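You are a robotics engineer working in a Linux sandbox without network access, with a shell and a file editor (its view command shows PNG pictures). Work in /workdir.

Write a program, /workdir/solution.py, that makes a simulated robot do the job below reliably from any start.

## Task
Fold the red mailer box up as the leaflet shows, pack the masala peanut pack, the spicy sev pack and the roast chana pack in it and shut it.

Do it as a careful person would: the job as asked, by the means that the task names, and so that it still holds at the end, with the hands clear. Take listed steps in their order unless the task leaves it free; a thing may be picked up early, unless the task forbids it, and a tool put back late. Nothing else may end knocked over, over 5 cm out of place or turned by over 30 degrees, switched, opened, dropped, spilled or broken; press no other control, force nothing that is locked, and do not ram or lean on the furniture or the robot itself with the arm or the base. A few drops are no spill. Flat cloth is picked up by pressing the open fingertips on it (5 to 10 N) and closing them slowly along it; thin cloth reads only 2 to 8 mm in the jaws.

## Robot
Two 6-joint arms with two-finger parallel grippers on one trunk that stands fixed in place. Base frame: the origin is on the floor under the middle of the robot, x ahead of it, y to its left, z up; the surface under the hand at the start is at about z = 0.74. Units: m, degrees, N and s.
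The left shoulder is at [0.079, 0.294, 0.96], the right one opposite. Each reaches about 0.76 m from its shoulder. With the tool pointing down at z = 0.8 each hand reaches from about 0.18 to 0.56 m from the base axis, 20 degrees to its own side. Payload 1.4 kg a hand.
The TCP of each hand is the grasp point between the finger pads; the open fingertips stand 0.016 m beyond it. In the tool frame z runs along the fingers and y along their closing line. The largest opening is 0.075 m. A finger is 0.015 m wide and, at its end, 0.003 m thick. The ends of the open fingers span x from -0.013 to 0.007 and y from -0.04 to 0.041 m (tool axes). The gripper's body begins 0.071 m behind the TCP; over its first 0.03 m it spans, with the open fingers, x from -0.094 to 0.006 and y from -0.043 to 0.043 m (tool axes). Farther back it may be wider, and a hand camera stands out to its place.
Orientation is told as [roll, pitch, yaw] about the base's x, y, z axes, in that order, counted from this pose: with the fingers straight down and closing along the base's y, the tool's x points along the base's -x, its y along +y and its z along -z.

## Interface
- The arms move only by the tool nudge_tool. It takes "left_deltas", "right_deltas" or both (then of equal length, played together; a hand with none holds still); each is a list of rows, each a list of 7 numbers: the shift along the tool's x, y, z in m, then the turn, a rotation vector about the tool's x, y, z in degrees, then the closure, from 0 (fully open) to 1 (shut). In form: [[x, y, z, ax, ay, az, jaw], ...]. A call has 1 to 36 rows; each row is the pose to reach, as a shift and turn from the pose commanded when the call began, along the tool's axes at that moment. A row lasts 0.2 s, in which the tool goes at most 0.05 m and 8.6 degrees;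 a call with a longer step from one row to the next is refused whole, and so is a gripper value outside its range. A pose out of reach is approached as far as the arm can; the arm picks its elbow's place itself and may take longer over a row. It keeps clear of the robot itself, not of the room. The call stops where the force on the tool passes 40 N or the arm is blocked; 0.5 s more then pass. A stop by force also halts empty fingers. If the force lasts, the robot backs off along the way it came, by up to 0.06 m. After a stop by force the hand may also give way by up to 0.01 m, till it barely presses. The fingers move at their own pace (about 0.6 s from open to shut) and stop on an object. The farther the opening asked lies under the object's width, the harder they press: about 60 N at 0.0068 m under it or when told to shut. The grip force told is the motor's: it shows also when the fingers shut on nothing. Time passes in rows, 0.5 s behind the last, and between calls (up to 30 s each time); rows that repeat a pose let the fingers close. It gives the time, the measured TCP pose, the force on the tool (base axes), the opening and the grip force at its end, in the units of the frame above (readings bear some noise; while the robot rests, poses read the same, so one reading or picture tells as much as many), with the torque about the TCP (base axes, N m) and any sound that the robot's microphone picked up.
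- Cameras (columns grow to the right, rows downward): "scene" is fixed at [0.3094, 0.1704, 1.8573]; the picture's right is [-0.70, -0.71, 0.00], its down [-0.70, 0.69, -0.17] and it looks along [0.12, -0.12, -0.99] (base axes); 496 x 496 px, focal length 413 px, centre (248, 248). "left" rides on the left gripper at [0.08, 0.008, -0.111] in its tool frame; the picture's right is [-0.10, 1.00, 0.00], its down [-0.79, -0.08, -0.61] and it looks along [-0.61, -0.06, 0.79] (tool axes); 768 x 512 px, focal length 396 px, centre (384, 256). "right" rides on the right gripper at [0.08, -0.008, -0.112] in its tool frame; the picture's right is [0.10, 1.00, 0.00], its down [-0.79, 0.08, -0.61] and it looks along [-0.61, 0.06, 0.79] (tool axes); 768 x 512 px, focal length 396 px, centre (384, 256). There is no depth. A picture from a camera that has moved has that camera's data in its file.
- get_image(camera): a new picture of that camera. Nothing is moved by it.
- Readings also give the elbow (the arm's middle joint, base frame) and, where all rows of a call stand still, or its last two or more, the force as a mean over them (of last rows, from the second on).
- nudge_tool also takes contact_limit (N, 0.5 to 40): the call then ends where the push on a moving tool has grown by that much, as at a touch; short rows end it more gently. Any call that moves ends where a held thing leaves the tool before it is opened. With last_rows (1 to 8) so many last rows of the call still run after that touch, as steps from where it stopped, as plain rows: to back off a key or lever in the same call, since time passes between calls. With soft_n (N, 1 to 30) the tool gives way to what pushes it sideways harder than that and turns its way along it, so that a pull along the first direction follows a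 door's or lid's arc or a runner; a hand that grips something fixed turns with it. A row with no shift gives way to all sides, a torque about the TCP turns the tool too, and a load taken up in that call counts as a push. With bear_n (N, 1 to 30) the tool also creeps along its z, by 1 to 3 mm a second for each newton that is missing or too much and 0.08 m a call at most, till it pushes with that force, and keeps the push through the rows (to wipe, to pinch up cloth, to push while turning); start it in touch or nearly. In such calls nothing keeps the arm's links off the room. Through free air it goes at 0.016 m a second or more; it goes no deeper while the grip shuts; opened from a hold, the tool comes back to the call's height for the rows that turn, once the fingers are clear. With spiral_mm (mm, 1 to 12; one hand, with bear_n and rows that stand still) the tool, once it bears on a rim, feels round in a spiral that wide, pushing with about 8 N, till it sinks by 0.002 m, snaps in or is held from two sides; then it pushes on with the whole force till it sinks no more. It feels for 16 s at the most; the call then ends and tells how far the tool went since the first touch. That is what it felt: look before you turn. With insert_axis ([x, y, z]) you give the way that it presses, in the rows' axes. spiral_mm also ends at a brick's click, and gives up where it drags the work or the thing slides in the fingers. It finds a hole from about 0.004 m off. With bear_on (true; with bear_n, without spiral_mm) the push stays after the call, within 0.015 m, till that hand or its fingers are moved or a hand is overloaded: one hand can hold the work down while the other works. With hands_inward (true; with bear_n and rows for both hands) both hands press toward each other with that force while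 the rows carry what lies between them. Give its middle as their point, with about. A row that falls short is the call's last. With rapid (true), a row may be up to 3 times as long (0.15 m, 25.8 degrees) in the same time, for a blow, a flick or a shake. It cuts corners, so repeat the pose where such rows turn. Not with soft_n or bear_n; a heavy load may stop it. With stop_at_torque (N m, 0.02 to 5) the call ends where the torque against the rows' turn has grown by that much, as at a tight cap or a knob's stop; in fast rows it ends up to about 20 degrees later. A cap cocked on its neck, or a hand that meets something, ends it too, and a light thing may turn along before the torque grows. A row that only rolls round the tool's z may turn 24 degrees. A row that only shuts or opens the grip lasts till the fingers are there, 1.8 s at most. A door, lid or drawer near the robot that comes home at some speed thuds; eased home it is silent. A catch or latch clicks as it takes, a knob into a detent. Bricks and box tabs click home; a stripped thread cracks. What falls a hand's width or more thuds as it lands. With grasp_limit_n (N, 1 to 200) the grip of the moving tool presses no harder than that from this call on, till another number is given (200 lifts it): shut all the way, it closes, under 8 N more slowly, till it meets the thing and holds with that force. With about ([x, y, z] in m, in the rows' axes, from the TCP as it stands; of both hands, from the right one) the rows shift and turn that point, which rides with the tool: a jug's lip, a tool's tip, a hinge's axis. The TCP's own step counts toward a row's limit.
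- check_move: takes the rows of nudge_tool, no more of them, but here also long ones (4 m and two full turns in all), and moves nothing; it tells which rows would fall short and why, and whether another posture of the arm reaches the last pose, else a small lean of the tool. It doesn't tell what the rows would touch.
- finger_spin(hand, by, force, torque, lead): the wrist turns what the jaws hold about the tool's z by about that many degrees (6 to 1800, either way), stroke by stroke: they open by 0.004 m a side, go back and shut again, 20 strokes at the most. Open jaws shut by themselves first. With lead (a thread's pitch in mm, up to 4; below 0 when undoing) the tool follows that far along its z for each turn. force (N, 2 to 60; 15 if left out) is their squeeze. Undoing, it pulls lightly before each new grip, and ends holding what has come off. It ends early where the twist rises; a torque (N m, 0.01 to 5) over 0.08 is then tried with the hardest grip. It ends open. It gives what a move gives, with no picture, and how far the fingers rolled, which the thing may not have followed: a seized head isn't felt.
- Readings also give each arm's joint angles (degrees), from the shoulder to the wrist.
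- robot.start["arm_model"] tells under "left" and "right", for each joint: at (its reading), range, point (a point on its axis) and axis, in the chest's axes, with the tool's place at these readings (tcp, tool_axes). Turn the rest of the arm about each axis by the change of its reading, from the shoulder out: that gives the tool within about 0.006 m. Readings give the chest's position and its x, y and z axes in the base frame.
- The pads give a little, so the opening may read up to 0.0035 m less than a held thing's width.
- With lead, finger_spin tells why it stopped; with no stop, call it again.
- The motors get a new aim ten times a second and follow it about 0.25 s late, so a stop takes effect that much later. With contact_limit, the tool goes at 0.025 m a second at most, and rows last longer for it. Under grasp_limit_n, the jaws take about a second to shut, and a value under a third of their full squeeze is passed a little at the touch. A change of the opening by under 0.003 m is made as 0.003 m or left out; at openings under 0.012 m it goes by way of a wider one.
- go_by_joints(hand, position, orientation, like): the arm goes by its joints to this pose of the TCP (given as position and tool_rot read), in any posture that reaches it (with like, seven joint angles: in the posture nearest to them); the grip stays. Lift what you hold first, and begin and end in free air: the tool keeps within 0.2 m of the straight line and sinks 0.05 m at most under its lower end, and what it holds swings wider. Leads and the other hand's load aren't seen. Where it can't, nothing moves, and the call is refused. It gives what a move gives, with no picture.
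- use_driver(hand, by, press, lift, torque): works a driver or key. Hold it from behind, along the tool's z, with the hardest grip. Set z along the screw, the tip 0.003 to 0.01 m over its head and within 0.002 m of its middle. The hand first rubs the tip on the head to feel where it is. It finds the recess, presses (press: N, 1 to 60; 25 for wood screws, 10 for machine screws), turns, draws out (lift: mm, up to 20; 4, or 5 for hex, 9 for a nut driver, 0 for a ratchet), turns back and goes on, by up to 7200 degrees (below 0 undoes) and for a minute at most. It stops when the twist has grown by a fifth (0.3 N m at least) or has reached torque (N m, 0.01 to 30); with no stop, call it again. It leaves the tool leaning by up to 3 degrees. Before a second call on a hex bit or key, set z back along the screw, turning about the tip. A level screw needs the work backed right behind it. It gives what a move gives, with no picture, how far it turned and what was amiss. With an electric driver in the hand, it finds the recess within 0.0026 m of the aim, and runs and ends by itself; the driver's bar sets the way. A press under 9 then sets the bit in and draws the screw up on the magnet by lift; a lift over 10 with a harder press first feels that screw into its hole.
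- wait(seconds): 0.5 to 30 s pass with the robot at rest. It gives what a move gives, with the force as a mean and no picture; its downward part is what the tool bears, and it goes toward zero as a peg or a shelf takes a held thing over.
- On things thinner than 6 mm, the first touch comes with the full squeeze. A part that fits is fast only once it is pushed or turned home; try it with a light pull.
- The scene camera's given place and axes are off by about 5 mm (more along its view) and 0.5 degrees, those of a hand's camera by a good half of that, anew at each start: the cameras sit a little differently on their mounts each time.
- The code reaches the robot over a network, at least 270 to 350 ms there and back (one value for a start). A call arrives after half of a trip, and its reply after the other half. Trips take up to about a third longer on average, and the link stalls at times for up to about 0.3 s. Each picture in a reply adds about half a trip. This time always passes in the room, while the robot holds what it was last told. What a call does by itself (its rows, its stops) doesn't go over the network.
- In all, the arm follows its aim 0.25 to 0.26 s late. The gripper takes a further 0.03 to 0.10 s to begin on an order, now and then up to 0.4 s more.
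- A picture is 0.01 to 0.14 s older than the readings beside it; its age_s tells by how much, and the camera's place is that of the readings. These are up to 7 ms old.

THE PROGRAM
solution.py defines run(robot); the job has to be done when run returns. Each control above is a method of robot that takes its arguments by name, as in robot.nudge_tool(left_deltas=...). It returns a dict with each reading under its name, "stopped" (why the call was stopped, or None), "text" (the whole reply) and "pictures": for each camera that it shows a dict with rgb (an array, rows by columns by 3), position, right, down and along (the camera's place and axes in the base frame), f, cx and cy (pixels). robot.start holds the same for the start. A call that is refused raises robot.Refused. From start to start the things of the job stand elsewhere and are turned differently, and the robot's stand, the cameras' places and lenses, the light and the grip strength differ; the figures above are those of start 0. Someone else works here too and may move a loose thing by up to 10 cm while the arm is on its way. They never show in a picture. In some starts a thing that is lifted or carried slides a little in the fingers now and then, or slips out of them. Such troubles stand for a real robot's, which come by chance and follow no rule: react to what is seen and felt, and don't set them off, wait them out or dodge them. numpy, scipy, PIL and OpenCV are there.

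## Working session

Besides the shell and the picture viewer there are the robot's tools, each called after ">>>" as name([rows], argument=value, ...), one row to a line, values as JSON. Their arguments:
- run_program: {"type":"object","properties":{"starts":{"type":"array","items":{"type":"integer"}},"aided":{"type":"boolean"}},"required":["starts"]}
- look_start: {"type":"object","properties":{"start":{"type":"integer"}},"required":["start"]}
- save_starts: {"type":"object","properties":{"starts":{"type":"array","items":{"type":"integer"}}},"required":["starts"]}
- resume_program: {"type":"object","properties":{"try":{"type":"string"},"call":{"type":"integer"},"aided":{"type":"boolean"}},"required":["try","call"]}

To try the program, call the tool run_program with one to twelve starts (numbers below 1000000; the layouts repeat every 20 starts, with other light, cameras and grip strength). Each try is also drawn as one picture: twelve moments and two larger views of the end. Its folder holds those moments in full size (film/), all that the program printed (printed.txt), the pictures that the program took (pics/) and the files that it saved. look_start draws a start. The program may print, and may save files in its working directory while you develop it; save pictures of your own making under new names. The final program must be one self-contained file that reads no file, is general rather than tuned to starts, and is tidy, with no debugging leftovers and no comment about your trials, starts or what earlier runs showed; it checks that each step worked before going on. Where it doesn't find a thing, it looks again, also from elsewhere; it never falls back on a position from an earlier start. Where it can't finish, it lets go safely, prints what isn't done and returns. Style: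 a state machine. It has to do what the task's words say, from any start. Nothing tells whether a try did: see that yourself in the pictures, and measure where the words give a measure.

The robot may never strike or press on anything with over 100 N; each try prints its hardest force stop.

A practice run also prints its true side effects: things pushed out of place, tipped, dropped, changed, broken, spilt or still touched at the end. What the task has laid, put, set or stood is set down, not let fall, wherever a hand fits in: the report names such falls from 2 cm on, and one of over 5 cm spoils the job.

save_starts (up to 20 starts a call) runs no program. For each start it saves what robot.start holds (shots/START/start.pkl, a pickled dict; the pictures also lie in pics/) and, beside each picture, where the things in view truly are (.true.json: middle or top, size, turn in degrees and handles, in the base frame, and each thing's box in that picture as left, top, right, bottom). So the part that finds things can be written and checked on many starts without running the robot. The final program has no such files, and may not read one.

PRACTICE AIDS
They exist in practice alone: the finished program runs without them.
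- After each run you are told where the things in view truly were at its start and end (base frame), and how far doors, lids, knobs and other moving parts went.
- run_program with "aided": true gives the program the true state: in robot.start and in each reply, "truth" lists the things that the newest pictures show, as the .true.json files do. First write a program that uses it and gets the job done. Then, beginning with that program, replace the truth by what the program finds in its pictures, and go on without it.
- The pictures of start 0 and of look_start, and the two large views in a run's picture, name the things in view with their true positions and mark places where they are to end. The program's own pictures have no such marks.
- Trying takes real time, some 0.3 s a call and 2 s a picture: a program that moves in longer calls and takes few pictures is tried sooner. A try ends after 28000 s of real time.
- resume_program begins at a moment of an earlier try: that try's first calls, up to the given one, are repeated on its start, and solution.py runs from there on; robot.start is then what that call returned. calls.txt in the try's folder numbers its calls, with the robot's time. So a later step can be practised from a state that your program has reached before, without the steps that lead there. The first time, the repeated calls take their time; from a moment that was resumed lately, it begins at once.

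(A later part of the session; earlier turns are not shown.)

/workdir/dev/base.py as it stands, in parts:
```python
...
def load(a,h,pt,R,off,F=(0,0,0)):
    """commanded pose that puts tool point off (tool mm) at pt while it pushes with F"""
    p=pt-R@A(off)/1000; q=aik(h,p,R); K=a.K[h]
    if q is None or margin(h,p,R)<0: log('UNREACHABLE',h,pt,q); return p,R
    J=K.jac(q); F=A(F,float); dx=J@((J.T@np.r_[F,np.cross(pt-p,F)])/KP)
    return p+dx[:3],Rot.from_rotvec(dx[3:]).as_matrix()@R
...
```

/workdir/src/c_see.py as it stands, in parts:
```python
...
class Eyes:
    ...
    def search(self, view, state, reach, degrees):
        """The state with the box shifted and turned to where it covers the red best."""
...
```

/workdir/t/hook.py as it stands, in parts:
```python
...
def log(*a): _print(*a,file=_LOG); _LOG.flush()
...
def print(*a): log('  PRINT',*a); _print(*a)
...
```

```bash
cd /workdir && cat > t/hs.py <<'E'
import sys,glob,re
key=sys.argv[1]
for n in sys.argv[2:]:
  for f in sorted(glob.glob(f'/workdir/runs/{n}_start*/log.txt')):
    out=''
    for l in open(f):
        if 'over_side' in l and out: out+=' |'
        if l[0]=='m' and key in l.split()[2] and re.match('touch_top|lean',l.split()[2]):
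            p=re.search(r'at\[(.*?)\]',l)[1].split()
            if int(p[2])<70: out+=f" {l.split()[2][0]}{abs(int(p[1]))},{p[2]}"
    print(f.split('/')[3][:3],f.split('/')[3][9:],out.replace('| |','|').strip(' |'))
E
python t/hs.py hold_side 111 116 117 | cut -c1-200; echo; python t/hs.py press_side 116 117 | cut -c1-150
```

```text
111 40 t96,66 t93,67 l95,65 l98,63
111 41 t96,66 t94,67 l97,65 l99,62
111 42 t95,67 t92,66 l95,65 l97,63
111 43 t96,68 t94,68 l96,65 l97,63
111 49 t96,67 t93,67 l95,65 l97,63
111 50 t96,66 t94,66 l96,65 l98,63
111 51 t97,67 t93,67 l95,65 l97,63
111 52 t96,66 t94,66 l95,65 l97,63
116 44 
116 48 t95,66 t93,67 l94,65 l96,62
116 54 t95,66 t94,66 l96,64 l97,62
116 56 t97,64 t93,66 l95,64 l96,62
116 58 t96,65 t93,65 l96,63 l98,61
116 59 t96,66 t94,66 l96,64 l99,63
116 60 t97,66 t93,67 l96,65 l98,63
116 61 
116 62 t94,65 t95,65 l98,63 l100,61
116 63 t98,66 t93,67 l95,65 l96,63
117 44 
117 61 t97,65 t94,66 l97,63 l113,7 | t96,66 t93,66 l95,64 l97,61
117 64 t96,66 t94,66 l96,64 l97,61 | t96,67 t93,68 l94,66 l95,62 | t95,67 t93,68 l95,65 l98,62 | t95,67 t92,68 l94,65 l96,62
117 65 t96,67 t94,67 l96,65 l99,64
117 66 t96,64 t93,65 l96,64 l97,61
117 67 t97,64 t95,64 l97,61 l114,7 | t96,64 t93,65 l96,64 l97,62 | t97,64 t93,65 l95,64 l97,62 | t100,53 t99,54 t91,64 t83,67 l87,65 l91,61 | t96,65 t93,66 l95,63 l114,9 | t98,63 t94,64 l95,62 l99,60
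117 68 t96,65 t93,66 l95,64 l96,62
117 69 t97,68 t92,68 l94,66 l97,64
117 70 t95,67 t94,67 l96,65 l96,63
117 71 t95,67 t94,67 l96,65 l97,63

116 44 t87,69 l86,69 l87,68 | l86,68 l85,66
116 48 t87,68 l87,68 l88,67 | l85,69 l86,67
116 54 t87,69 l87,69 l87,68 | l85,69
116 56 t87,69 l88,69 l88,67 | l87,69
116 58 t87,68 l88,68 l89,67 | t87,68 l87,67 l86,65
116 59 t87,69 l86,69 l86,68 | l86,68
116 60 t87,69 l87,69 l88,69 | l88,69
116 61 
116 62 t87,69 l89,69 l88,68 | l87,69 l88,68
116 63 t86,68 l87,69 l87,68 | l86,68
117 44 t87,68 l87,68 l86,67
117 61 t86,69 l86,69 l86,69 | t87,68 l87,67 l86,65
117 64 t87,69 l87,69 l87,68 | t87,68 l88,67 l87,65
117 65 t88,69 l89,69 l88,69
117 66 t86,67 l86,68 l87,67 | l87,69 l86,67
117 67 t88,68 l88,68 l89,67 | l85,69
117 68 t87,68 l87,69 l88,68 | t86,69 l86,68 l85,67
117 69 t86,69 l87,69 l88,68 | l87,68
117 70 t87,68 l88,69 l88,68 | l113,15
117 71 t86,68 l87,68 l87,67 | l88,69
```

```bash
cd /workdir && sed -n '/== 15/,$p' runs/117_start64/log.txt | grep "^==\|^L\|shut:\|feel_front:8[67]" | grep -v "touch_top\|lean:\|hold_side\|leave_side\|gaze\|^s " | cut -c1-140 | head -34; grep -B4 -A3 "#291 " runs/117_start70/log.txt | cut -c1-140
```

```text
== 15 shut the lid #457 t862 real1319
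L #460 confirm:133/hover:138 sr 0.91 [416  72  25] d[-10.6  -5.2  -0.3] Lt86(80) Rt86(80) Ri94(100)
L #468 confirm:133/hover:138 sl 0.84 [417  71  25] d[-10.3  -6.1   0. ] Lt86(80) Li94(100) Rt86(80) Ri94(99)
m #469 feel_front:868/lead_tuck_in:877 l at[-75 -27  58] e[ 0 -2  2] w38
m #470 feel_front:869/lead_tuck_in:877 l at[-55 -23  60] e[1 2 4] w38
m #471 feel_front:871/lead_tuck_in:877 l at[-77  78 130] e[ 1 -2  0] w38
m #489 shut:920 l at[-17 -27  82] e[ 2 -2 11] w75
m #490 shut:921 l at[-18 -25  79] e[ 2  0 11] w75
m #491 shut:922 l at[ -1 -24 114] e[-2  1 -4] w75
m #492 shut:923 l at[  2 103 169] e[ 1 -2  0] w75
L #497 shut:926 slr 0.89 0.84 0.87 [418  71  25] d[-10.3  -5.7  -0.5] lid79 tuck95(99)~5 Lt86(80) Li94(100) Rt86(80) Ri94(99)
L #501 inspect:130 slr 0.86 [418  71  25] d[-10.1  -5.6  -0.2] tuck95(99) Lt86(80) Rt86(80)
== 15 shut the lid #501 t942 real1421
L #504 confirm:133/hover:138 sr 0.84 [418  71  25] d[-10.2  -5.5  -0.5] Lt86(80) Rt86(80) Ri94(99)
m #511 shut:920 l at[-19 -20  83] e[ 0  5 12] w75
m #512 shut:921 l at[-20 -19  81] e[-1  6 12] w75
m #513 shut:922 l at[  0 -24 114] e[-1  1 -4] w75
m #514 shut:923 l at[  1 103 169] e[ 0 -2  0] w75
L #519 shut:926 slr 0.90 [418  72  25] d[-9.7 -6.2 -0.5] lid80 tuck94(98)~5 Lt86(80) Rt86(80) Ri94(99)
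L #523 inspect:130 slr 0.92 [419  72  25] d[-9.3 -5.7 -0.3] tuck94(98) Lt86(80) Rt86(80)
== 15 shut the lid #523 t985 real1471
L #526 confirm:133/hover:138 sr 0.81 [418  72  25] d[-9.5 -5.9 -0.4] Lt86(80) Rt86(80) Ri94(99)
m #533 shut:920 l at[-20 -19  83] e[ 0  6 12] w75
m #534 shut:921 l at[-21 -19  80] e[-1  6 12] w75
m #535 shut:922 l at[ -1 -23 114] e[-2  2 -5] w75
m #536 shut:923 l at[  2 103 170] e[ 1 -2  1] w75
L #541 shut:926 slr 0.89 [418  72  25] d[-9.6 -6.1 -0.4] lid80 tuck94(98)~5 Lt86(80) Rt86(80) Ri94(99)
L #545 inspect:130 slr 0.92 [419  72  25] d[-9.2 -5.8 -0.2] tuck94(98) Lt86(80) Rt86(80)
== 15 shut the lid #545 t1028 real1523
L #548 confirm:133/hover:138 sr 0.82 [419  72  25] d[-9.4 -6.2 -0.5] Lt86(80) Rt86(80) Ri94(99)
m #555 shut:920 l at[-24 -15  68] e[-5 10 -3] w75
m #556 shut:921 l at[-26 -14  66] e[-7 11 -2] w75
m #557 shut:922 l at[ -1 -24 115] e[-2  1 -3] w75
m #558 shut:923 l at[  2 103 169] e[ 1 -2  0] w75
s #286 hover:137/over_side:602 r at[  7 -91 106] e[-1 -1  1] w5
L #288 confirm:133/hover:138 sr 0.80 0.86 0.86 [377 191  -3] d[-0.7  2.4  1.1] Lt86(81)
m #289 touch_top:595/press_side:613 r at[  8 -83  71] e[ 0  4 15] w5
m #290 lean:156/press_side:615 r at[  8 -84  71] e[ 0 -1  0] w5
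m #291 lean:156/press_side:615 r at[ -16 -113   15] e[-23 -29 -55] w5
m #292 lift:153/press_side:616 r at[ -17 -116   54] e[-1 -3 -6] w5
s #293 park:125/inspect:128 l at[  1 248 208] e[ 1 -1  3] w75
s #293 park:125/inspect:128 r at[ -25 -408  202] e[ 1  0 -3] w75
```

```bash
cd /workdir && grep -A3 "#293 " runs/117_start70/log.txt | tail -3 | cut -c1-160; python - <<'E'
import pickle,numpy as np,glob
for f in sorted(glob.glob('runs/11[167]*/data.pkl')):
    L=pickle.load(open(f,'rb'))['looks']; out=f[5:16]
    log=open(f.replace('data.pkl','log.txt')).read().split('\n')
    st={}
    for l in log:
        if l.startswith('=='): st.setdefault(int(l.split()[1]),int(l.split('#')[1].split()[0]))
    for side,k in(('left',5),('right',7)):
        if k+1 not in st: continue
        seq=[(l['views'][0][0],l['truth'][0].get(side+' top')) for l in L if l['truth'][0].get(side+' top') is not None]
        b=[a for n,a in seq if st[k]-4<=n<=st[k]+4]; a=[a for n,a in seq if st[k+1]-4<=n<=st[k+1]+4]
        out+=f'  {side[0]} {b[-1] if b else None} -> {a[0] if a else None} -> {seq[-1][1]}'
    print(out)
E
```

```text
L #296 inspect:130 slr 0.09 0.07 0.09 0.07 0.90 [359 113   7] d[-2.3 -0.   0.4] Lt86(81)
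== 8 fold the right wing #296 t591 real943
s #297 hover:137/straddle:264 l at[10 91 97] e[2 1 2] w38
111_start40  l 80.7 -> 80.8 -> 83.3  r 80.3 -> 81.5 -> 81.6
111_start41  l 80.0 -> 80.2 -> 80.1  r 80.1 -> 80.1 -> 81.5
111_start42  l 80.5 -> 80.5 -> 82.2  r 80.3 -> 87.5 -> 87.5
111_start43  l 80.7 -> 80.7 -> 83.0  r 80.6 -> 86.5 -> 86.6
111_start49  l 80.7 -> 80.7 -> 81.1  r 79.8 -> 79.8 -> 79.9
111_start50  l 80.5 -> 80.5 -> 82.3  r 80.2 -> 85.9 -> 85.9
111_start51  l 80.6 -> 80.6 -> 82.4  r 80.5 -> 85.5 -> 85.4
111_start52  l 80.9 -> 84.6 -> 84.1  r 81.1 -> 81.1 -> 81.1
116_start44  l 79.5 -> 79.5 -> 79.8  r 80.2 -> 80.3 -> 80.3
116_start48  l 79.7 -> 79.8 -> 79.8  r 80.4 -> 85.3 -> 85.3
116_start54  l 80.0 -> 80.0 -> 80.8  r 79.8 -> 85.8 -> 84.9
116_start56  l 79.6 -> 79.6 -> 80.9  r 80.5 -> 81.2 -> 81.3
116_start58  l 79.9 -> 79.9 -> 79.8  r 80.2 -> 80.2 -> 80.3
116_start59  l 80.4 -> 80.4 -> 81.9  r 80.2 -> 87.6 -> 87.5
116_start60  l 74.8 -> 80.6 -> 81.1  r 80.0 -> 80.9 -> 81.0
116_start61
116_start62  l 80.2 -> 80.2 -> 81.3  r 80.3 -> 80.3 -> 80.4
116_start63  l 79.7 -> 79.8 -> 81.2  r 81.3 -> 85.6 -> 85.6
117_start44  l 79.7 -> 79.7 -> 82.8
117_start61  l 80.2 -> 80.2 -> 81.7  r 79.8 -> 79.8 -> 79.9
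117_start64  l 79.8 -> 79.9 -> 79.6  r 79.7 -> 79.7 -> 80.0
117_start65  l 79.8 -> 79.9 -> 80.3  r 80.6 -> 84.8 -> 84.8
117_start66  l 79.7 -> 79.7 -> 80.7  r 80.1 -> 84.1 -> 84.1
117_start67  l 80.3 -> 80.3 -> 83.0  r 80.0 -> 80.0 -> 80.4
117_start68  l 79.7 -> 79.7 -> 80.6  r 80.2 -> 80.5 -> 80.6
117_start69  l 79.2 -> 79.2 -> 79.2  r 80.3 -> 87.3 -> 87.3
117_start70  l 79.9 -> 79.9 -> 81.4  r 81.6 -> 82.8 -> 82.8
117_start71  l 80.4 -> 80.4 -> 81.3  r 80.3 -> 80.8 -> 80.9
```

```bash
cd /workdir && sed -n '/== 6/,$p' runs/117_start44/log.txt | grep "^L\|^==" | cut -c1-200 | head -14;  sed -n '/== 6/,$p' runs/117_start44/log.txt | grep "fold_ear" | cut -c1-110 | head -12; python - <<'E'
import pickle,numpy as np,glob
src=''.join(open(f'/workdir/src/{n}.py').read() for n in('a_arms','b_box','c_see')); exec(src)
R={}
for f in sorted(glob.glob('runs/11[167]*/data.pkl')):
    L=pickle.load(open(f,'rb'))['looks']; last={}
    for l in L:
        if l['tag'].startswith('fold_ear') or '/fold_ear' in l['tag']:
            for e in('left back ear','right back ear','left front ear','right front ear'):
                t=l['truth'][0].get(e)
                if t is not None and t>20: last[e]=t
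    for e,t in last.items(): R.setdefault(e,[]).append(round(t))
for e,v in R.items(): print(e,sorted(v))
E
```

```text
== 6 close the right side #221 t437 real647
L #224 confirm:133/hover:138 sl 0.96 [402 185  13] d[-9.  -1.8 -0.3] Lt86(80) Li94(100)
L #229 carry:243/carry_by_side:270 sr 0.93 [376 187  -3] d[-9.5 -1.2 -0. ] Lt86(80) Li94(100)
L #237 fold_ear:481/close_side:579 sr 0.82 0.94 0.83 0.89 0.88 0.83 0.93 [382 205   2] d[-10.5  -2.5  -0.5] Rbe84~10
L #244 fold_ear:481/close_side:580 sr 0.91 0.87 0.87 0.90 [382 205   1] d[-9.5 -1.8 -0.9] lid-23 Rfe85~10 Rbe84(68)~9 Rw52
== 99 back off #252 t516 real815
L #262 inspect:130/back_off:181 slr 0.71 0.77 0.77 0.93 0.94 [376 206  -7] d[-9.4 -2.9 -0.2] lid-27 tuck0 Rfe85~15 Rbe86~15 Rw46 Ro-0 Rt13~16 Ri23(-0)~17
== 6 close the right side #262 t530 real851
L #265 confirm:133/hover:138 sl 0.84 0.87 [376 206  -7] d[-8.8 -2.6 -0.4] Rfe85~15 Rbe80~14 Rt11~12 Ri21~12
L #270 carry:243/carry_by_side:270 sr 0.92 [377 193  -3] d[-9.5 -2.4 -0.4] Rfe85~15 Rbe78(40)~14 Rt11~10 Ri20~10
== 99 back off #282 t580 real939
L #292 inspect:130/back_off:181 slr 0.73 0.74 0.74 0.88 0.92 [377 192  -2] d[-9.1 -2.8 -0.3] lid-27 tuck-0 Rfe84~15 Rbe73~24 Rw50 Ro-1 Rt10~17 Ri21(0)~18
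== 6 close the right side #292 t593 real968
L #295 confirm:133/hover:138 sl 0.92 [377 192  -2] d[-8.6 -2.8 -0.4] Rfe84~15 Rbe60~16 Rt12~13 Ri18~13
s #231 fold_ear:476/close_side:579 r at[ 106 -157   63] e[ 0 -3  1] w0
m #232 fold_ear:477/close_side:579 r at[ 106 -101   25] e[ 0 -2  3] w0
m #233 fold_ear:478/close_side:579 r at[ 48 -59  27] e[12 -4  5] w0
m #234 fold_ear:479/close_side:579 r at[ -24 -140   45] e[ 0  1 -2] w0
s #235 fold_ear:480/close_side:579 r at[  -4 -211   71] e[-4 -1 -4] w75
L #237 fold_ear:481/close_side:579 sr 0.82 0.94 0.83 0.89 0.88 0.83 0.93 [382 205   2] d[-10.5  -2.5  -0.5] Rb
s #238 fold_ear:476/close_side:580 r at[ -92 -180   60] e[ 2 -3 -2] w0
m #239 fold_ear:477/close_side:580 r at[ -93 -123   24] e[1 0 2] w0
m #240 fold_ear:478/close_side:580 r at[-44 -53  26] e[-8  2  4] w0
m #241 fold_ear:479/close_side:580 r at[  22 -143   42] e[-2 -2 -5] w0
s #242 fold_ear:480/close_side:580 r at[   1 -212   73] e[ 1 -2 -2] w75
L #244 fold_ear:481/close_side:580 sr 0.91 0.87 0.87 0.90 [382 205   1] d[-9.5 -1.8 -0.9] lid-23 Rfe85~10 Rbe8
left back ear [82, 90, 90, 90, 90, 90, 90, 90, 90, 90, 90, 90, 90, 90, 90, 90, 90, 90, 90, 90, 90, 90, 90, 90, 90, 90, 90, 90]
left front ear [86, 90, 90, 90, 90, 90, 90, 90, 90, 90, 90, 90, 90, 90, 90, 90, 90, 90, 90, 90, 90, 90, 90, 90, 90, 90, 90, 90]
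right front ear [82, 83, 83, 83, 84, 84, 84, 84, 84, 85, 85, 85, 85, 86, 86]
right back ear [68, 83, 85, 85, 86, 87, 87, 88, 90]
```

```bash
cd /workdir && cat src/b_box.py && sed -n '/^class Eyes/,/^# ---/p' src/c_see.py
```

```text
# ----------------------------------------------------------------------------------------- box

CARD = 2.7
HALF_X, HALF_Y = 56.4, 93.2


def cut_blank():
    """For each panel its parent, its crease (axis and place) and its outline in the flat blank."""
    def mirrored(half):
        return half + [(x, -y) for x, y in half[::-1]]

    notch = [(-121.6 + 10 * sind(a), 10 * cosd(a)) for a in (0, 25, 50, 75)]
    corner = [(264 + 25 * sind(a), 52 + 25 * cosd(a)) for a in (0, 22, 45, 68, 90)]
    panels = {
        'base': (None, None, mirrored([(-HALF_X, HALF_Y), (HALF_X, HALF_Y)])),
        'front': ('base', (0, -HALF_X), mirrored([(-HALF_X, 89.8), (-121.6, 89.8)] + notch)),
        'back': ('base', (0, HALF_X), mirrored([(HALF_X, 89.8), (121.7, 89.8)])),
        'lid': ('back', (0, 121.7), mirrored([(121.7, 81.6), (230.7, 81.6)])),
        'tuck': ('lid', (0, 230.7), mirrored([(230.7, 77)] + corner))}
    ear = [(60, 89.8), (60, 139), (63, 142), (104, 142), (117.3, 118), (119.5, 89.8)]
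    wing = [(123, 81.6), (128, 100), (138, 113), (151, 124.5), (171, 137), (204, 137), (223.5, 81.6)]
    for side, s in SIDE.items():
        for name, parent, crease, outline in (
                ('front ear', 'front', 89.8, [(-x, y) for x, y in ear]),
                ('back ear', 'back', 89.8, ear),
                ('wing', 'lid', 81.6, wing),
                ('outer', 'base', HALF_Y, [(-58.2, HALF_Y), (-58.2, 158.3), (58.2, 158.3), (58.2, HALF_Y)]),
                ('top', f'{side} outer', 158.3, [(-54, 158.3), (-54, 165.3), (54, 165.3), (54, 158.3)]),
                ('inner', f'{side} top', 165.3, [(-54, 165.3), (-51, 228.3), (51, 228.3), (54, 165.3)])):
            panels[f'{side} {name}'] = parent, (1, s * crease), [(x, s * y) for x, y in outline]
    return panels


def crease_of(name):
    """A point of the panel's crease in the flat blank, and the way from it into the panel."""
    axis, place = PANELS[name][1]
    out = np.eye(3)[axis] * np.sign(place)
    return out * abs(place) + EZ * CARD / 2, out


PANELS = cut_blank()
NAMES = list(PANELS)
CREASES = {name: (crease_of(name)[0], np.cross(crease_of(name)[1], EZ)) for name in NAMES[1:]}


def fold(angles):
    """For each panel the turn and shift that take its flat coordinates to the box frame."""
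    frames = {'base': (np.eye(3), np.zeros(3))}
    for name, (point, axis) in CREASES.items():
        R, t = frames[PANELS[name][0]]
        bend = turn(axis * angles.get(name, 0))
        frames[name] = R @ bend, t + R @ (point - bend @ point)
    return frames


class Box:
    """Where the box stands and how far each crease is folded."""

    def __init__(self, x, y, yaw):
        self.angles = dict.fromkeys(CREASES, 0.0)
        self.place(x, y, yaw)

    def place(self, x, y, yaw):
        self.pose, self.origin, self.R = vec(x, y, yaw), vec(x, y, TABLE), rot(EZ, yaw)

    def world(self, point):
        return self.origin + self.R @ vec(*point)

    def local(self, point):
        return self.R.T @ (point - self.origin)

    def panel(self, name, angles=()):
        """The frame of a panel, with some creases taken to be folded otherwise."""
        return fold({**self.angles, **dict(angles)})[name]

    def aim(self, point, R, push=(0, 0, 0), **more):
        """An aim that is given in the box frame."""
        return Aim(self.world(point), self.R @ R, push=self.R @ vec(*push), **more)
class Eyes:
    """Fits the folded blank to pictures, and learns on the way how cameras and joints are off."""

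    def __init__(self, robot, arms, box):
        self.robot, self.arms, self.box = robot, arms, box
        self.rng = np.random.default_rng(0)
        self.errors = np.zeros(LASTING)
        hand_mount, joints = (3, 3, 5, 0.3, 0.3, 0.3), (1, 1, 1.3, 2.5, 2.5, 2.5)
        self.covariance = np.diag(np.r_[5, 5, 9, 0.5, 0.5, 0.5, hand_mount, hand_mount, joints, joints] ** 2)
        self.doubt, self.expected, self.fixed, self.views = dict.fromkeys(CREASES, 0.3), {}, {}, {}

    def take(self, camera):
        view = View(camera, self.robot.get_image(camera=camera)['pictures'][camera], self.arms.reading)
        view.mask_robot(self.errors)
        return view

    def expect(self, angles, doubt=15):
        """Note where some creases should be after the coming moves, and by how much they may not be."""
        self.expected.update(angles)
        self.doubt.update(dict.fromkeys(angles, doubt))

    def know(self, angles, doubt):
        """Note where the fingers have felt some creases to be."""
        self.box.angles.update(angles)
        self.expect(angles, doubt)

    def fix(self, angles):
        """Note creases that are locked for good."""
        self.fixed.update(angles)
        self.know(angles, 0.5)

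    def priors(self, slip, tilt):
        """State and spread as expected; after a big fold also as if it had come off by half or not at all."""
        seen, hoped, doubt = (vec(*values.values()) for values in (
            self.box.angles, {**self.box.angles, **self.expected}, self.doubt))
        shapes, change = [(hoped, doubt)], np.abs(hoped - seen)
        if change.max() > 40:
            shapes += [(angles, np.maximum(doubt, 25 * (change > 10))) for angles in ((seen + hoped) / 2, seen)]
        for angles, doubt in shapes:
            back = angles[list(CREASES).index('back')]
            tip = back / 2 * (4 < back < 45)  # the lid's weight may tip the box onto its back wall
            yield (np.r_[self.errors, self.box.pose, 0, 0, tip, angles],
                   np.r_[slip, slip, slip / 2, tilt, tilt, max(tilt, 1.4 * tip), doubt])

    def free_fit(self, views, prior, spread):
        """Fit, and set panels free whose edges are not where they should be, as long as that helps."""
        best, loose = self.fit(views, prior, spread), [name not in self.fixed for name in CREASES]
        while (freedom := (20 * best.stray[1:] + 10 * CARRIED[best.stray].any(0)) * loose).any():
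            spread = np.maximum(spread, np.r_[np.zeros(6), freedom])
            fit = self.fit(views, prior, spread)
            if fit.merit < best.merit + CLEARLY or fit.match < best.match:
                break
            best = fit
        return best

    def best_fit(self, views, priors):
        """The fit from the first prior, unless another one is clearly better."""
        first, *others = (self.free_fit(views, *prior) for prior in priors)
        return max([first] + [fit for fit in others if fit.merit > first.merit + CLEARLY], key=lambda fit: fit.merit)

    def look(self, *cameras, slip=5, tilt=0.2):
        """Bring the box up to date, and return how far it was from where it was taken to be."""
        views, before = [self.take(camera) for camera in cameras], self.box.pose
        fit = self.best_fit(views, self.priors(slip, tilt))
        if fit.match < 0.65:
            if 'scene' not in cameras:
                views.insert(0, self.take('scene'))
            moved = [(self.search(views[0], prior, 140, 45), spread) for prior, spread in self.priors(8, tilt)]
            fit = self.best_fit(views, [*self.priors(slip, tilt), *moved])
        self.accept(views, fit, 0.45)
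        return np.linalg.norm((self.box.pose - before) * (1, 1, 2))

    def find_blank(self, camera):
        """Find the flat blank anywhere in a camera's picture."""
        view, (prior, spread) = self.take(camera), next(self.priors(8, 0.1))
        prior[POSE][:2] = 400, 170
        for reach in (500, 60):
            prior = self.search(view, prior, reach, 180)
        self.accept([view], self.fit([view], prior, spread), 0.6)

    def accept(self, views, fit, least):
        if fit.match < least:
            raise Trouble('the box is not to be made out')
        self.errors, self.covariance = fit.state[:LASTING], fit.covariance[:LASTING, :LASTING] + DRIFT
        self.expected, self.views = {}, {view.camera: view for view in views}
        for view, play in zip(views, fit.state[ANGLES.stop:].reshape(-1, 6)):
            if view.camera in HANDS:
                self.arms.offset[view.camera] = fit.state[OFFSET[view.camera]] + play
        self.box.place(*fit.state[POSE][:3])
        for name, angle, doubt in zip(CREASES, fit.state[ANGLES], np.diag(fit.covariance)[ANGLES] ** 0.5):
            self.box.angles[name] = self.fixed.get(name, angle)
            self.doubt[name] = max(doubt, min(self.doubt[name], 3))

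    def search(self, view, state, reach, degrees):
        """The state with the box shifted and turned to where it covers the red best."""
        eye, place, found = view.eye(state), vec(*state[POSE][:2], TABLE), []
        margin = int(reach * view.f / np.linalg.norm(place - eye[0]) / view.scale)
        weight, middle = np.pad(view.weight, margin), view.pixels(place, eye)
        for yaw in np.arange(-degrees, degrees + 1, 5):
            trial = state.copy()
            trial[POSE][2] = (trial[POSE][2] + yaw + 180) % 360 - 180
            shadow = view.shadow(Shape(trial).outlines(), eye).astype(np.float32)
            shift = np.subtract(cv2.minMaxLoc(cv2.matchTemplate(weight, shadow, cv2.TM_CCORR))[3], margin)
            trial[POSE][:2] = view.on_level(middle + shift * view.scale, eye, TABLE)[:2]
            found.append((view.cover(Shape(trial).outlines(), eye), trial))
        return max(found, key=lambda result: result[0])[1]

    def guess(self, views, prior, spread):
        """A rough state, from the red areas alone."""
        unsure = np.r_[np.diag(self.covariance) ** 0.5, spread]
        unsure[:OFFSET['left'].start] = 0
        for hand in set(HANDS) - {view.camera for view in views}:
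            unsure[OFFSET[hand]] = 0
        unsure[unsure < 1] = 0

        def score(state):
            outlines = Shape(state).outlines()
            strain = np.sum(np.log1p(((state - prior) / np.maximum(unsure, 1)) ** 2 / 2))
            return sum(view.cover(outlines, view.eye(state)) for view in views) - 16 * strain

        state = climb(score, prior, unsure, 400, self.rng)
        for k in ANGLES.start + np.flatnonzero(unsure[ANGLES] > 9):
            angles = np.clip(prior[k] + unsure[k] * np.linspace(-3, 3, 31), -60, 115)
            state = max([state] + [np.r_[state[:k], angle, state[k + 1:]] for angle in angles], key=score)
        return climb(score, state, unsure, 300, self.rng)

    def fit(self, views, prior, spread):
        """Move the model's edges onto those in the pictures; the share that gets there is the match."""
        size, plays = len(prior), np.zeros(6 * len(views))
        state, prior = np.r_[self.guess(views, prior, spread), plays], np.r_[prior, plays]
        known = np.diag(np.r_[np.ones(LASTING), spread, np.tile(PLAY, len(views))] ** -2.0)
        known[:LASTING, :LASTING] = np.linalg.inv(self.covariance)
        damping = np.zeros(len(state))
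        damping[ANGLES] = 0.02
        for reach in (20, 14, 10, 7, 5, 4, 4):
            shape = Shape(state)
            found = [self.measure(view, shape, state, slice(size + 6 * k, size + 6 * k + 6), reach)
                     for k, view in enumerate(views)]
            panel, slopes, misses, noise, clear = map(np.concatenate, zip(*found))
            step = np.zeros(len(state))
            for slack in (4, 4, 2, 1, 1, 1):
                left = (misses - slopes @ step) / noise
                weight = clear / (3 * noise * (1 + (left / slack) ** 2)) ** 2
                information = known + slopes.T @ (weight[:, None] * slopes)
                step = np.linalg.solve(information + np.diag(damping),
                                       slopes.T @ (weight * misses) + known @ (prior - state))
            state = state + step
        outlines, plays, met = Shape(state).outlines(), state[size:].reshape(-1, 6), clear & (np.abs(left) < 2)
        cover = sum(view.cover(outlines, view.eye(state, play)) for view, play in zip(views, plays))
        stray = np.bincount(panel, 0.4 - met, len(NAMES)) > 2
        return Fit(met.sum() / max(len(met), 30), cover + np.where(met, 6, -3).sum(), stray, state,
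                   np.linalg.inv(information))

    def measure(self, view, shape, state, play, reach):
        """For each expected edge in a view: its panel, slopes by the state, miss, noise, and if it is clear."""
        eye = view.eye(state, state[play])
        panel, points, pixels, ways = shape.edges(view, eye)
        pull, zoom = pulls(view, eye, points, ways)
        slopes = np.zeros((len(panel), len(state)))
        of_pose, of_creases = shape.twists()
        slopes[:, POSE], slopes[:, ANGLES] = pull @ of_pose, pull @ of_creases * CARRIED[panel]
        slopes[:, MOUNT[view.camera]] = -pull @ mount_twists(eye)
        if view.camera in HANDS:
            joints = forward(view.camera, read_joints(view.reading, view.camera))[2:]
            slopes[:, play] = slopes[:, OFFSET[view.camera]] = -pull @ np.array([*map(twist, *joints)]).T
        else:
            reach = max(3, reach // 3)
        misses, clear = view.red_ends(pixels, ways, reach)
        return panel, slopes, misses, np.hypot(max(0.6, reach / 5), 0.5 * zoom), clear

    def find_fingers(self, views):
        """Learn how a hand's camera sits from where the open fingertips are in its pictures."""
        view = views[0]
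        for end in FINGER_ENDS:
            seat = view.mounted(self.errors)
            expected = view.pixels(end, seat)
            found = [pixel for pixel in (v.fingertip(expected) for v in views) if pixel is not None]
            if found:
                slopes = np.zeros((2, LASTING))
                pull = pulls(view, seat, np.array([end, end]), np.eye(2))[0]
                slopes[:, MOUNT[view.camera]] = -pull @ mount_twists(seat)
                shared = self.covariance @ slopes.T
                gain = shared @ np.linalg.inv(slopes @ shared + 2 * np.eye(2))
                self.errors = self.errors + gain @ (np.median(found, 0) - expected)
                self.covariance = self.covariance - gain @ shared.T


# The colour of each pack, as a measure that is higher on it than on tray, table, box and the others.
TINTS = {'masala peanut pack': lambda r, g, b: np.minimum(r - g, 1.5 * (g - b)),
         'spicy sev pack': lambda r, g, b: g - b - np.abs(r - g),
         'roast chana pack': lambda r, g, b: g - np.maximum(r, b)}
PACK = corners((-39, 39), (-21, 21), (0, 18))
PLAN = np.stack(np.meshgrid(np.arange(180, 700.0), np.arange(-520, 480.0), TABLE + 22, indexing='ij'), -1)[:, :, 0]
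COMPASS = np.array([(cosd(a), sind(a)) for a in range(0, 360, 10)])


def pack_spot(name, view, eye):
    """The places of the plan that have a pack's colour, and which of them border on the robot."""
    pixels = view.pixels(PLAN, eye).astype(np.float32)
    rgb = cv2.remap(view.rgb, pixels, None, cv2.INTER_LINEAR)
    hidden = cv2.remap(view.hidden, pixels, None, cv2.INTER_NEAREST, borderValue=1)
    tint = np.maximum(TINTS[name](*rgb.transpose(2, 0, 1)) / (rgb.max(2) + 12), 0) * (1 - hidden)
    peak = np.unravel_index(cv2.GaussianBlur(tint, (0, 0), 10).argmax(), tint.shape)
    away = np.linalg.norm(PLAN - PLAN[peak], axis=2)
    inside, around = np.percentile(tint[away < 20], 70), np.percentile(tint[(away > 55) & (away < 70)], 75)
    mask = cv2.morphologyEx((tint > (inside + around) / 2).astype(np.uint8), cv2.MORPH_OPEN, np.ones((3, 3)))
    labels = cv2.connectedComponents(cv2.dilate(mask, np.ones((5, 5))))[1] * mask
    spot = labels == 1 + np.argmax(np.bincount(labels[away < 20], minlength=2)[1:])
    spot &= inside > max(0.22, around + 0.1)
    return PLAN[spot], cv2.dilate(hidden, np.ones((7, 7)))[spot] > 0


def pack_pose(name, view, eye):
    """The middle of a lying pack's underside and its heading, or None if it is not in plain view."""
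    places, bordering = pack_spot(name, view, eye)
    if len(places) < 1500:
        return None
    reaches = places[:, :2] @ COMPASS.T
    free = ~bordering[reaches.argmax(0)]

    def misses(x):
        """By how much the outline is off all round; x ends with the heading and the blur's margin."""
        rays = x[:3] + PACK @ rot(EZ, x[3]).T - eye[0]
        outline = eye[0] + rays * (places[0, 2] - eye[0][2]) / rays[:, 2:]
        return np.r_[((outline[:, :2] @ COMPASS.T).max(0) - x[4] - reaches.max(0)) * free,
                     (x[2] - TABLE - 6) / 1.5, 2 * x[4] - 1]

    best = min((least_squares(misses, np.r_[places.mean(0)[:2], TABLE + 6, yaw, 0.5], loss='soft_l1')
                for yaw in (0, 45, 90, 135)), key=lambda result: result.cost)
    if free.sum() < 28 or np.percentile(np.abs(best.fun[:-2]), 80) > 2.5:
        return None
    return best.x[:3], best.x[3]
```

```bash
cd /workdir; mkdir -p keep/src_117 && cp src/*.py keep/src_117/; wc -l src/*.py; grep -n "def \|^class " src/d_job.py
```

```text
  331 src/a_arms.py
   80 src/b_box.py
  472 src/c_see.py
  983 src/d_job.py
 1866 total
26:def gaze(point, azimuth, slope, roll, distance):
31:def steep(hand, points):
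40:def scoop(hand, lean, tilt=24, yaw=0):
45:def leaning_out(hand, lean):
50:def lower_pad(hand):
54:def pack_grip(place, yaw):
69:def closed_side(side):
74:def require(condition, complaint):
79:class Job:
82:    def __init__(self, robot):
89:    def is_at(self, pose, within):
92:    def is_folded(self, **least):
95:    def is_back_up(self):
101:    def is_closed(self, side):
105:    def is_locked(self, side):
108:    def is_square(self, side):
113:    def is_tuck_in(self):
116:    def is_ajar(self):
119:    def is_shut(self):
124:    def park(self, *hands):
127:    def inspect(self, slip=5):
132:    def confirm(self, hand):
135:    def hover(self, hand, *aims):
140:    def press(self, force, confirm=False, **spots):
151:    def lift(self, *hands, by=45):
155:    def lean(self, hand, force, pace=12):
158:    def pinch(self, hand, force):
162:    def let_go(self, hand):
168:    def back_off(self):
185:    def find_blank(self):
194:    def survey(self):
210:    def shove(self, poses):
226:    def place_blank(self):
236:    def carry(self, hand, goal):
245:    def carry_by_front(self, pose):
258:    def at_side(self, hand, z, **more):
262:    def straddle(self, hand, z):
267:    def carry_by_side(self, pose):
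272:    def bring_box(self, pose):
288:    def round_wall(self, hand, angle, radius, push=0, lean=52, gap=0):
295:    def wall_angle(self, hand):
300:    def drive(self, hand, first, last, aim, push):
311:    def overfold(self, hand, first, push, forces, goal, radius):
313:        def aim(angle, push, radius=52):
324:    def feel_table(self, point, R):
326:        def aim(z, **more):
333:    def tuck_edge(self, angles=()):
337:    def flick(self):
357:    def raise_lid(self, first, last, radius):
362:    def prop_lid(self):
380:    def scoop_front(self):
384:        def aim(angle, radius, push=0):
399:    def fold_front(self):
412:    def fold_back(self):
416:        def leaning(lean, force):
444:    def hold_front(self, angle):
446:        def aim(height, **more):
456:    def fold_ear(self, hand, wall):
460:        def aim(angle, push=0, radius=40, up=0):
484:    def straighten_walls(self):
488:        def aim(x, y, z=36, push=0):
496:    def raise_side(self, hand):
500:        def under(outer, top, inner, push, lean, gap):
516:    def raise_side_again(self, hand):
520:        def behind(angle, radius=57, push=0):
531:    def astride(self, hand, y, z, gap, angle, push=0):
537:    def roll_side(self, hand):
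550:    def seat_tabs(self, hand):
570:    def close_side(self, hand):
592:    def touch_top(self, hand, aim, places):
601:    def over_side(self, hand, aim):
604:    def press_side(self, hand):
606:        def aim(y, z):
623:    def on_lid(self, panel, angles, point, R, push=(0, 0, 0), **more):
628:    def wring(self, hand, aim, first, most, rest):
638:    def fold_wing(self, hand):
642:        def held(angle, out=0):
645:        def astride(angle, gap, push=0, radius=39):
667:    def fold_right_wing(self):
675:    def fold_left_wing(self):
680:    def fold_tuck(self):
683:        def held(angle, out=0):
693:    def press_tuck(self):
701:        def aim(share, push=0, over=0):
721:    def find_pack(self, name):
739:    def pick(self, name):
760:    def in_box(self, y, z, **more):
764:    def is_on_floor(self):
767:    def reach_floor(self, y, **how):
778:    def leave_box(self, y):
781:    def stow(self, name):
789:    def make_room(self):
798:    def is_in_box(self, name):
804:    def pack(self, name):
816:    def hold_side(self):
818:        def aim(y, z):
829:    def leave_side(self):
833:    def fork(self, lid, tuck, reach, off=0):
848:    def follow(self, hand, aims):
860:    def feel_front(self):
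864:        def aim(x, y, z, push=0):
875:    def lead_tuck_in(self):
889:    def reopen(self):
893:        def under(angle, out=0):
906:    def shut(self):
909:        def on_top(lid, push, gap=OPEN):
935:def side_states(side):
942:def pack_state(name):
965:def run(robot):
```

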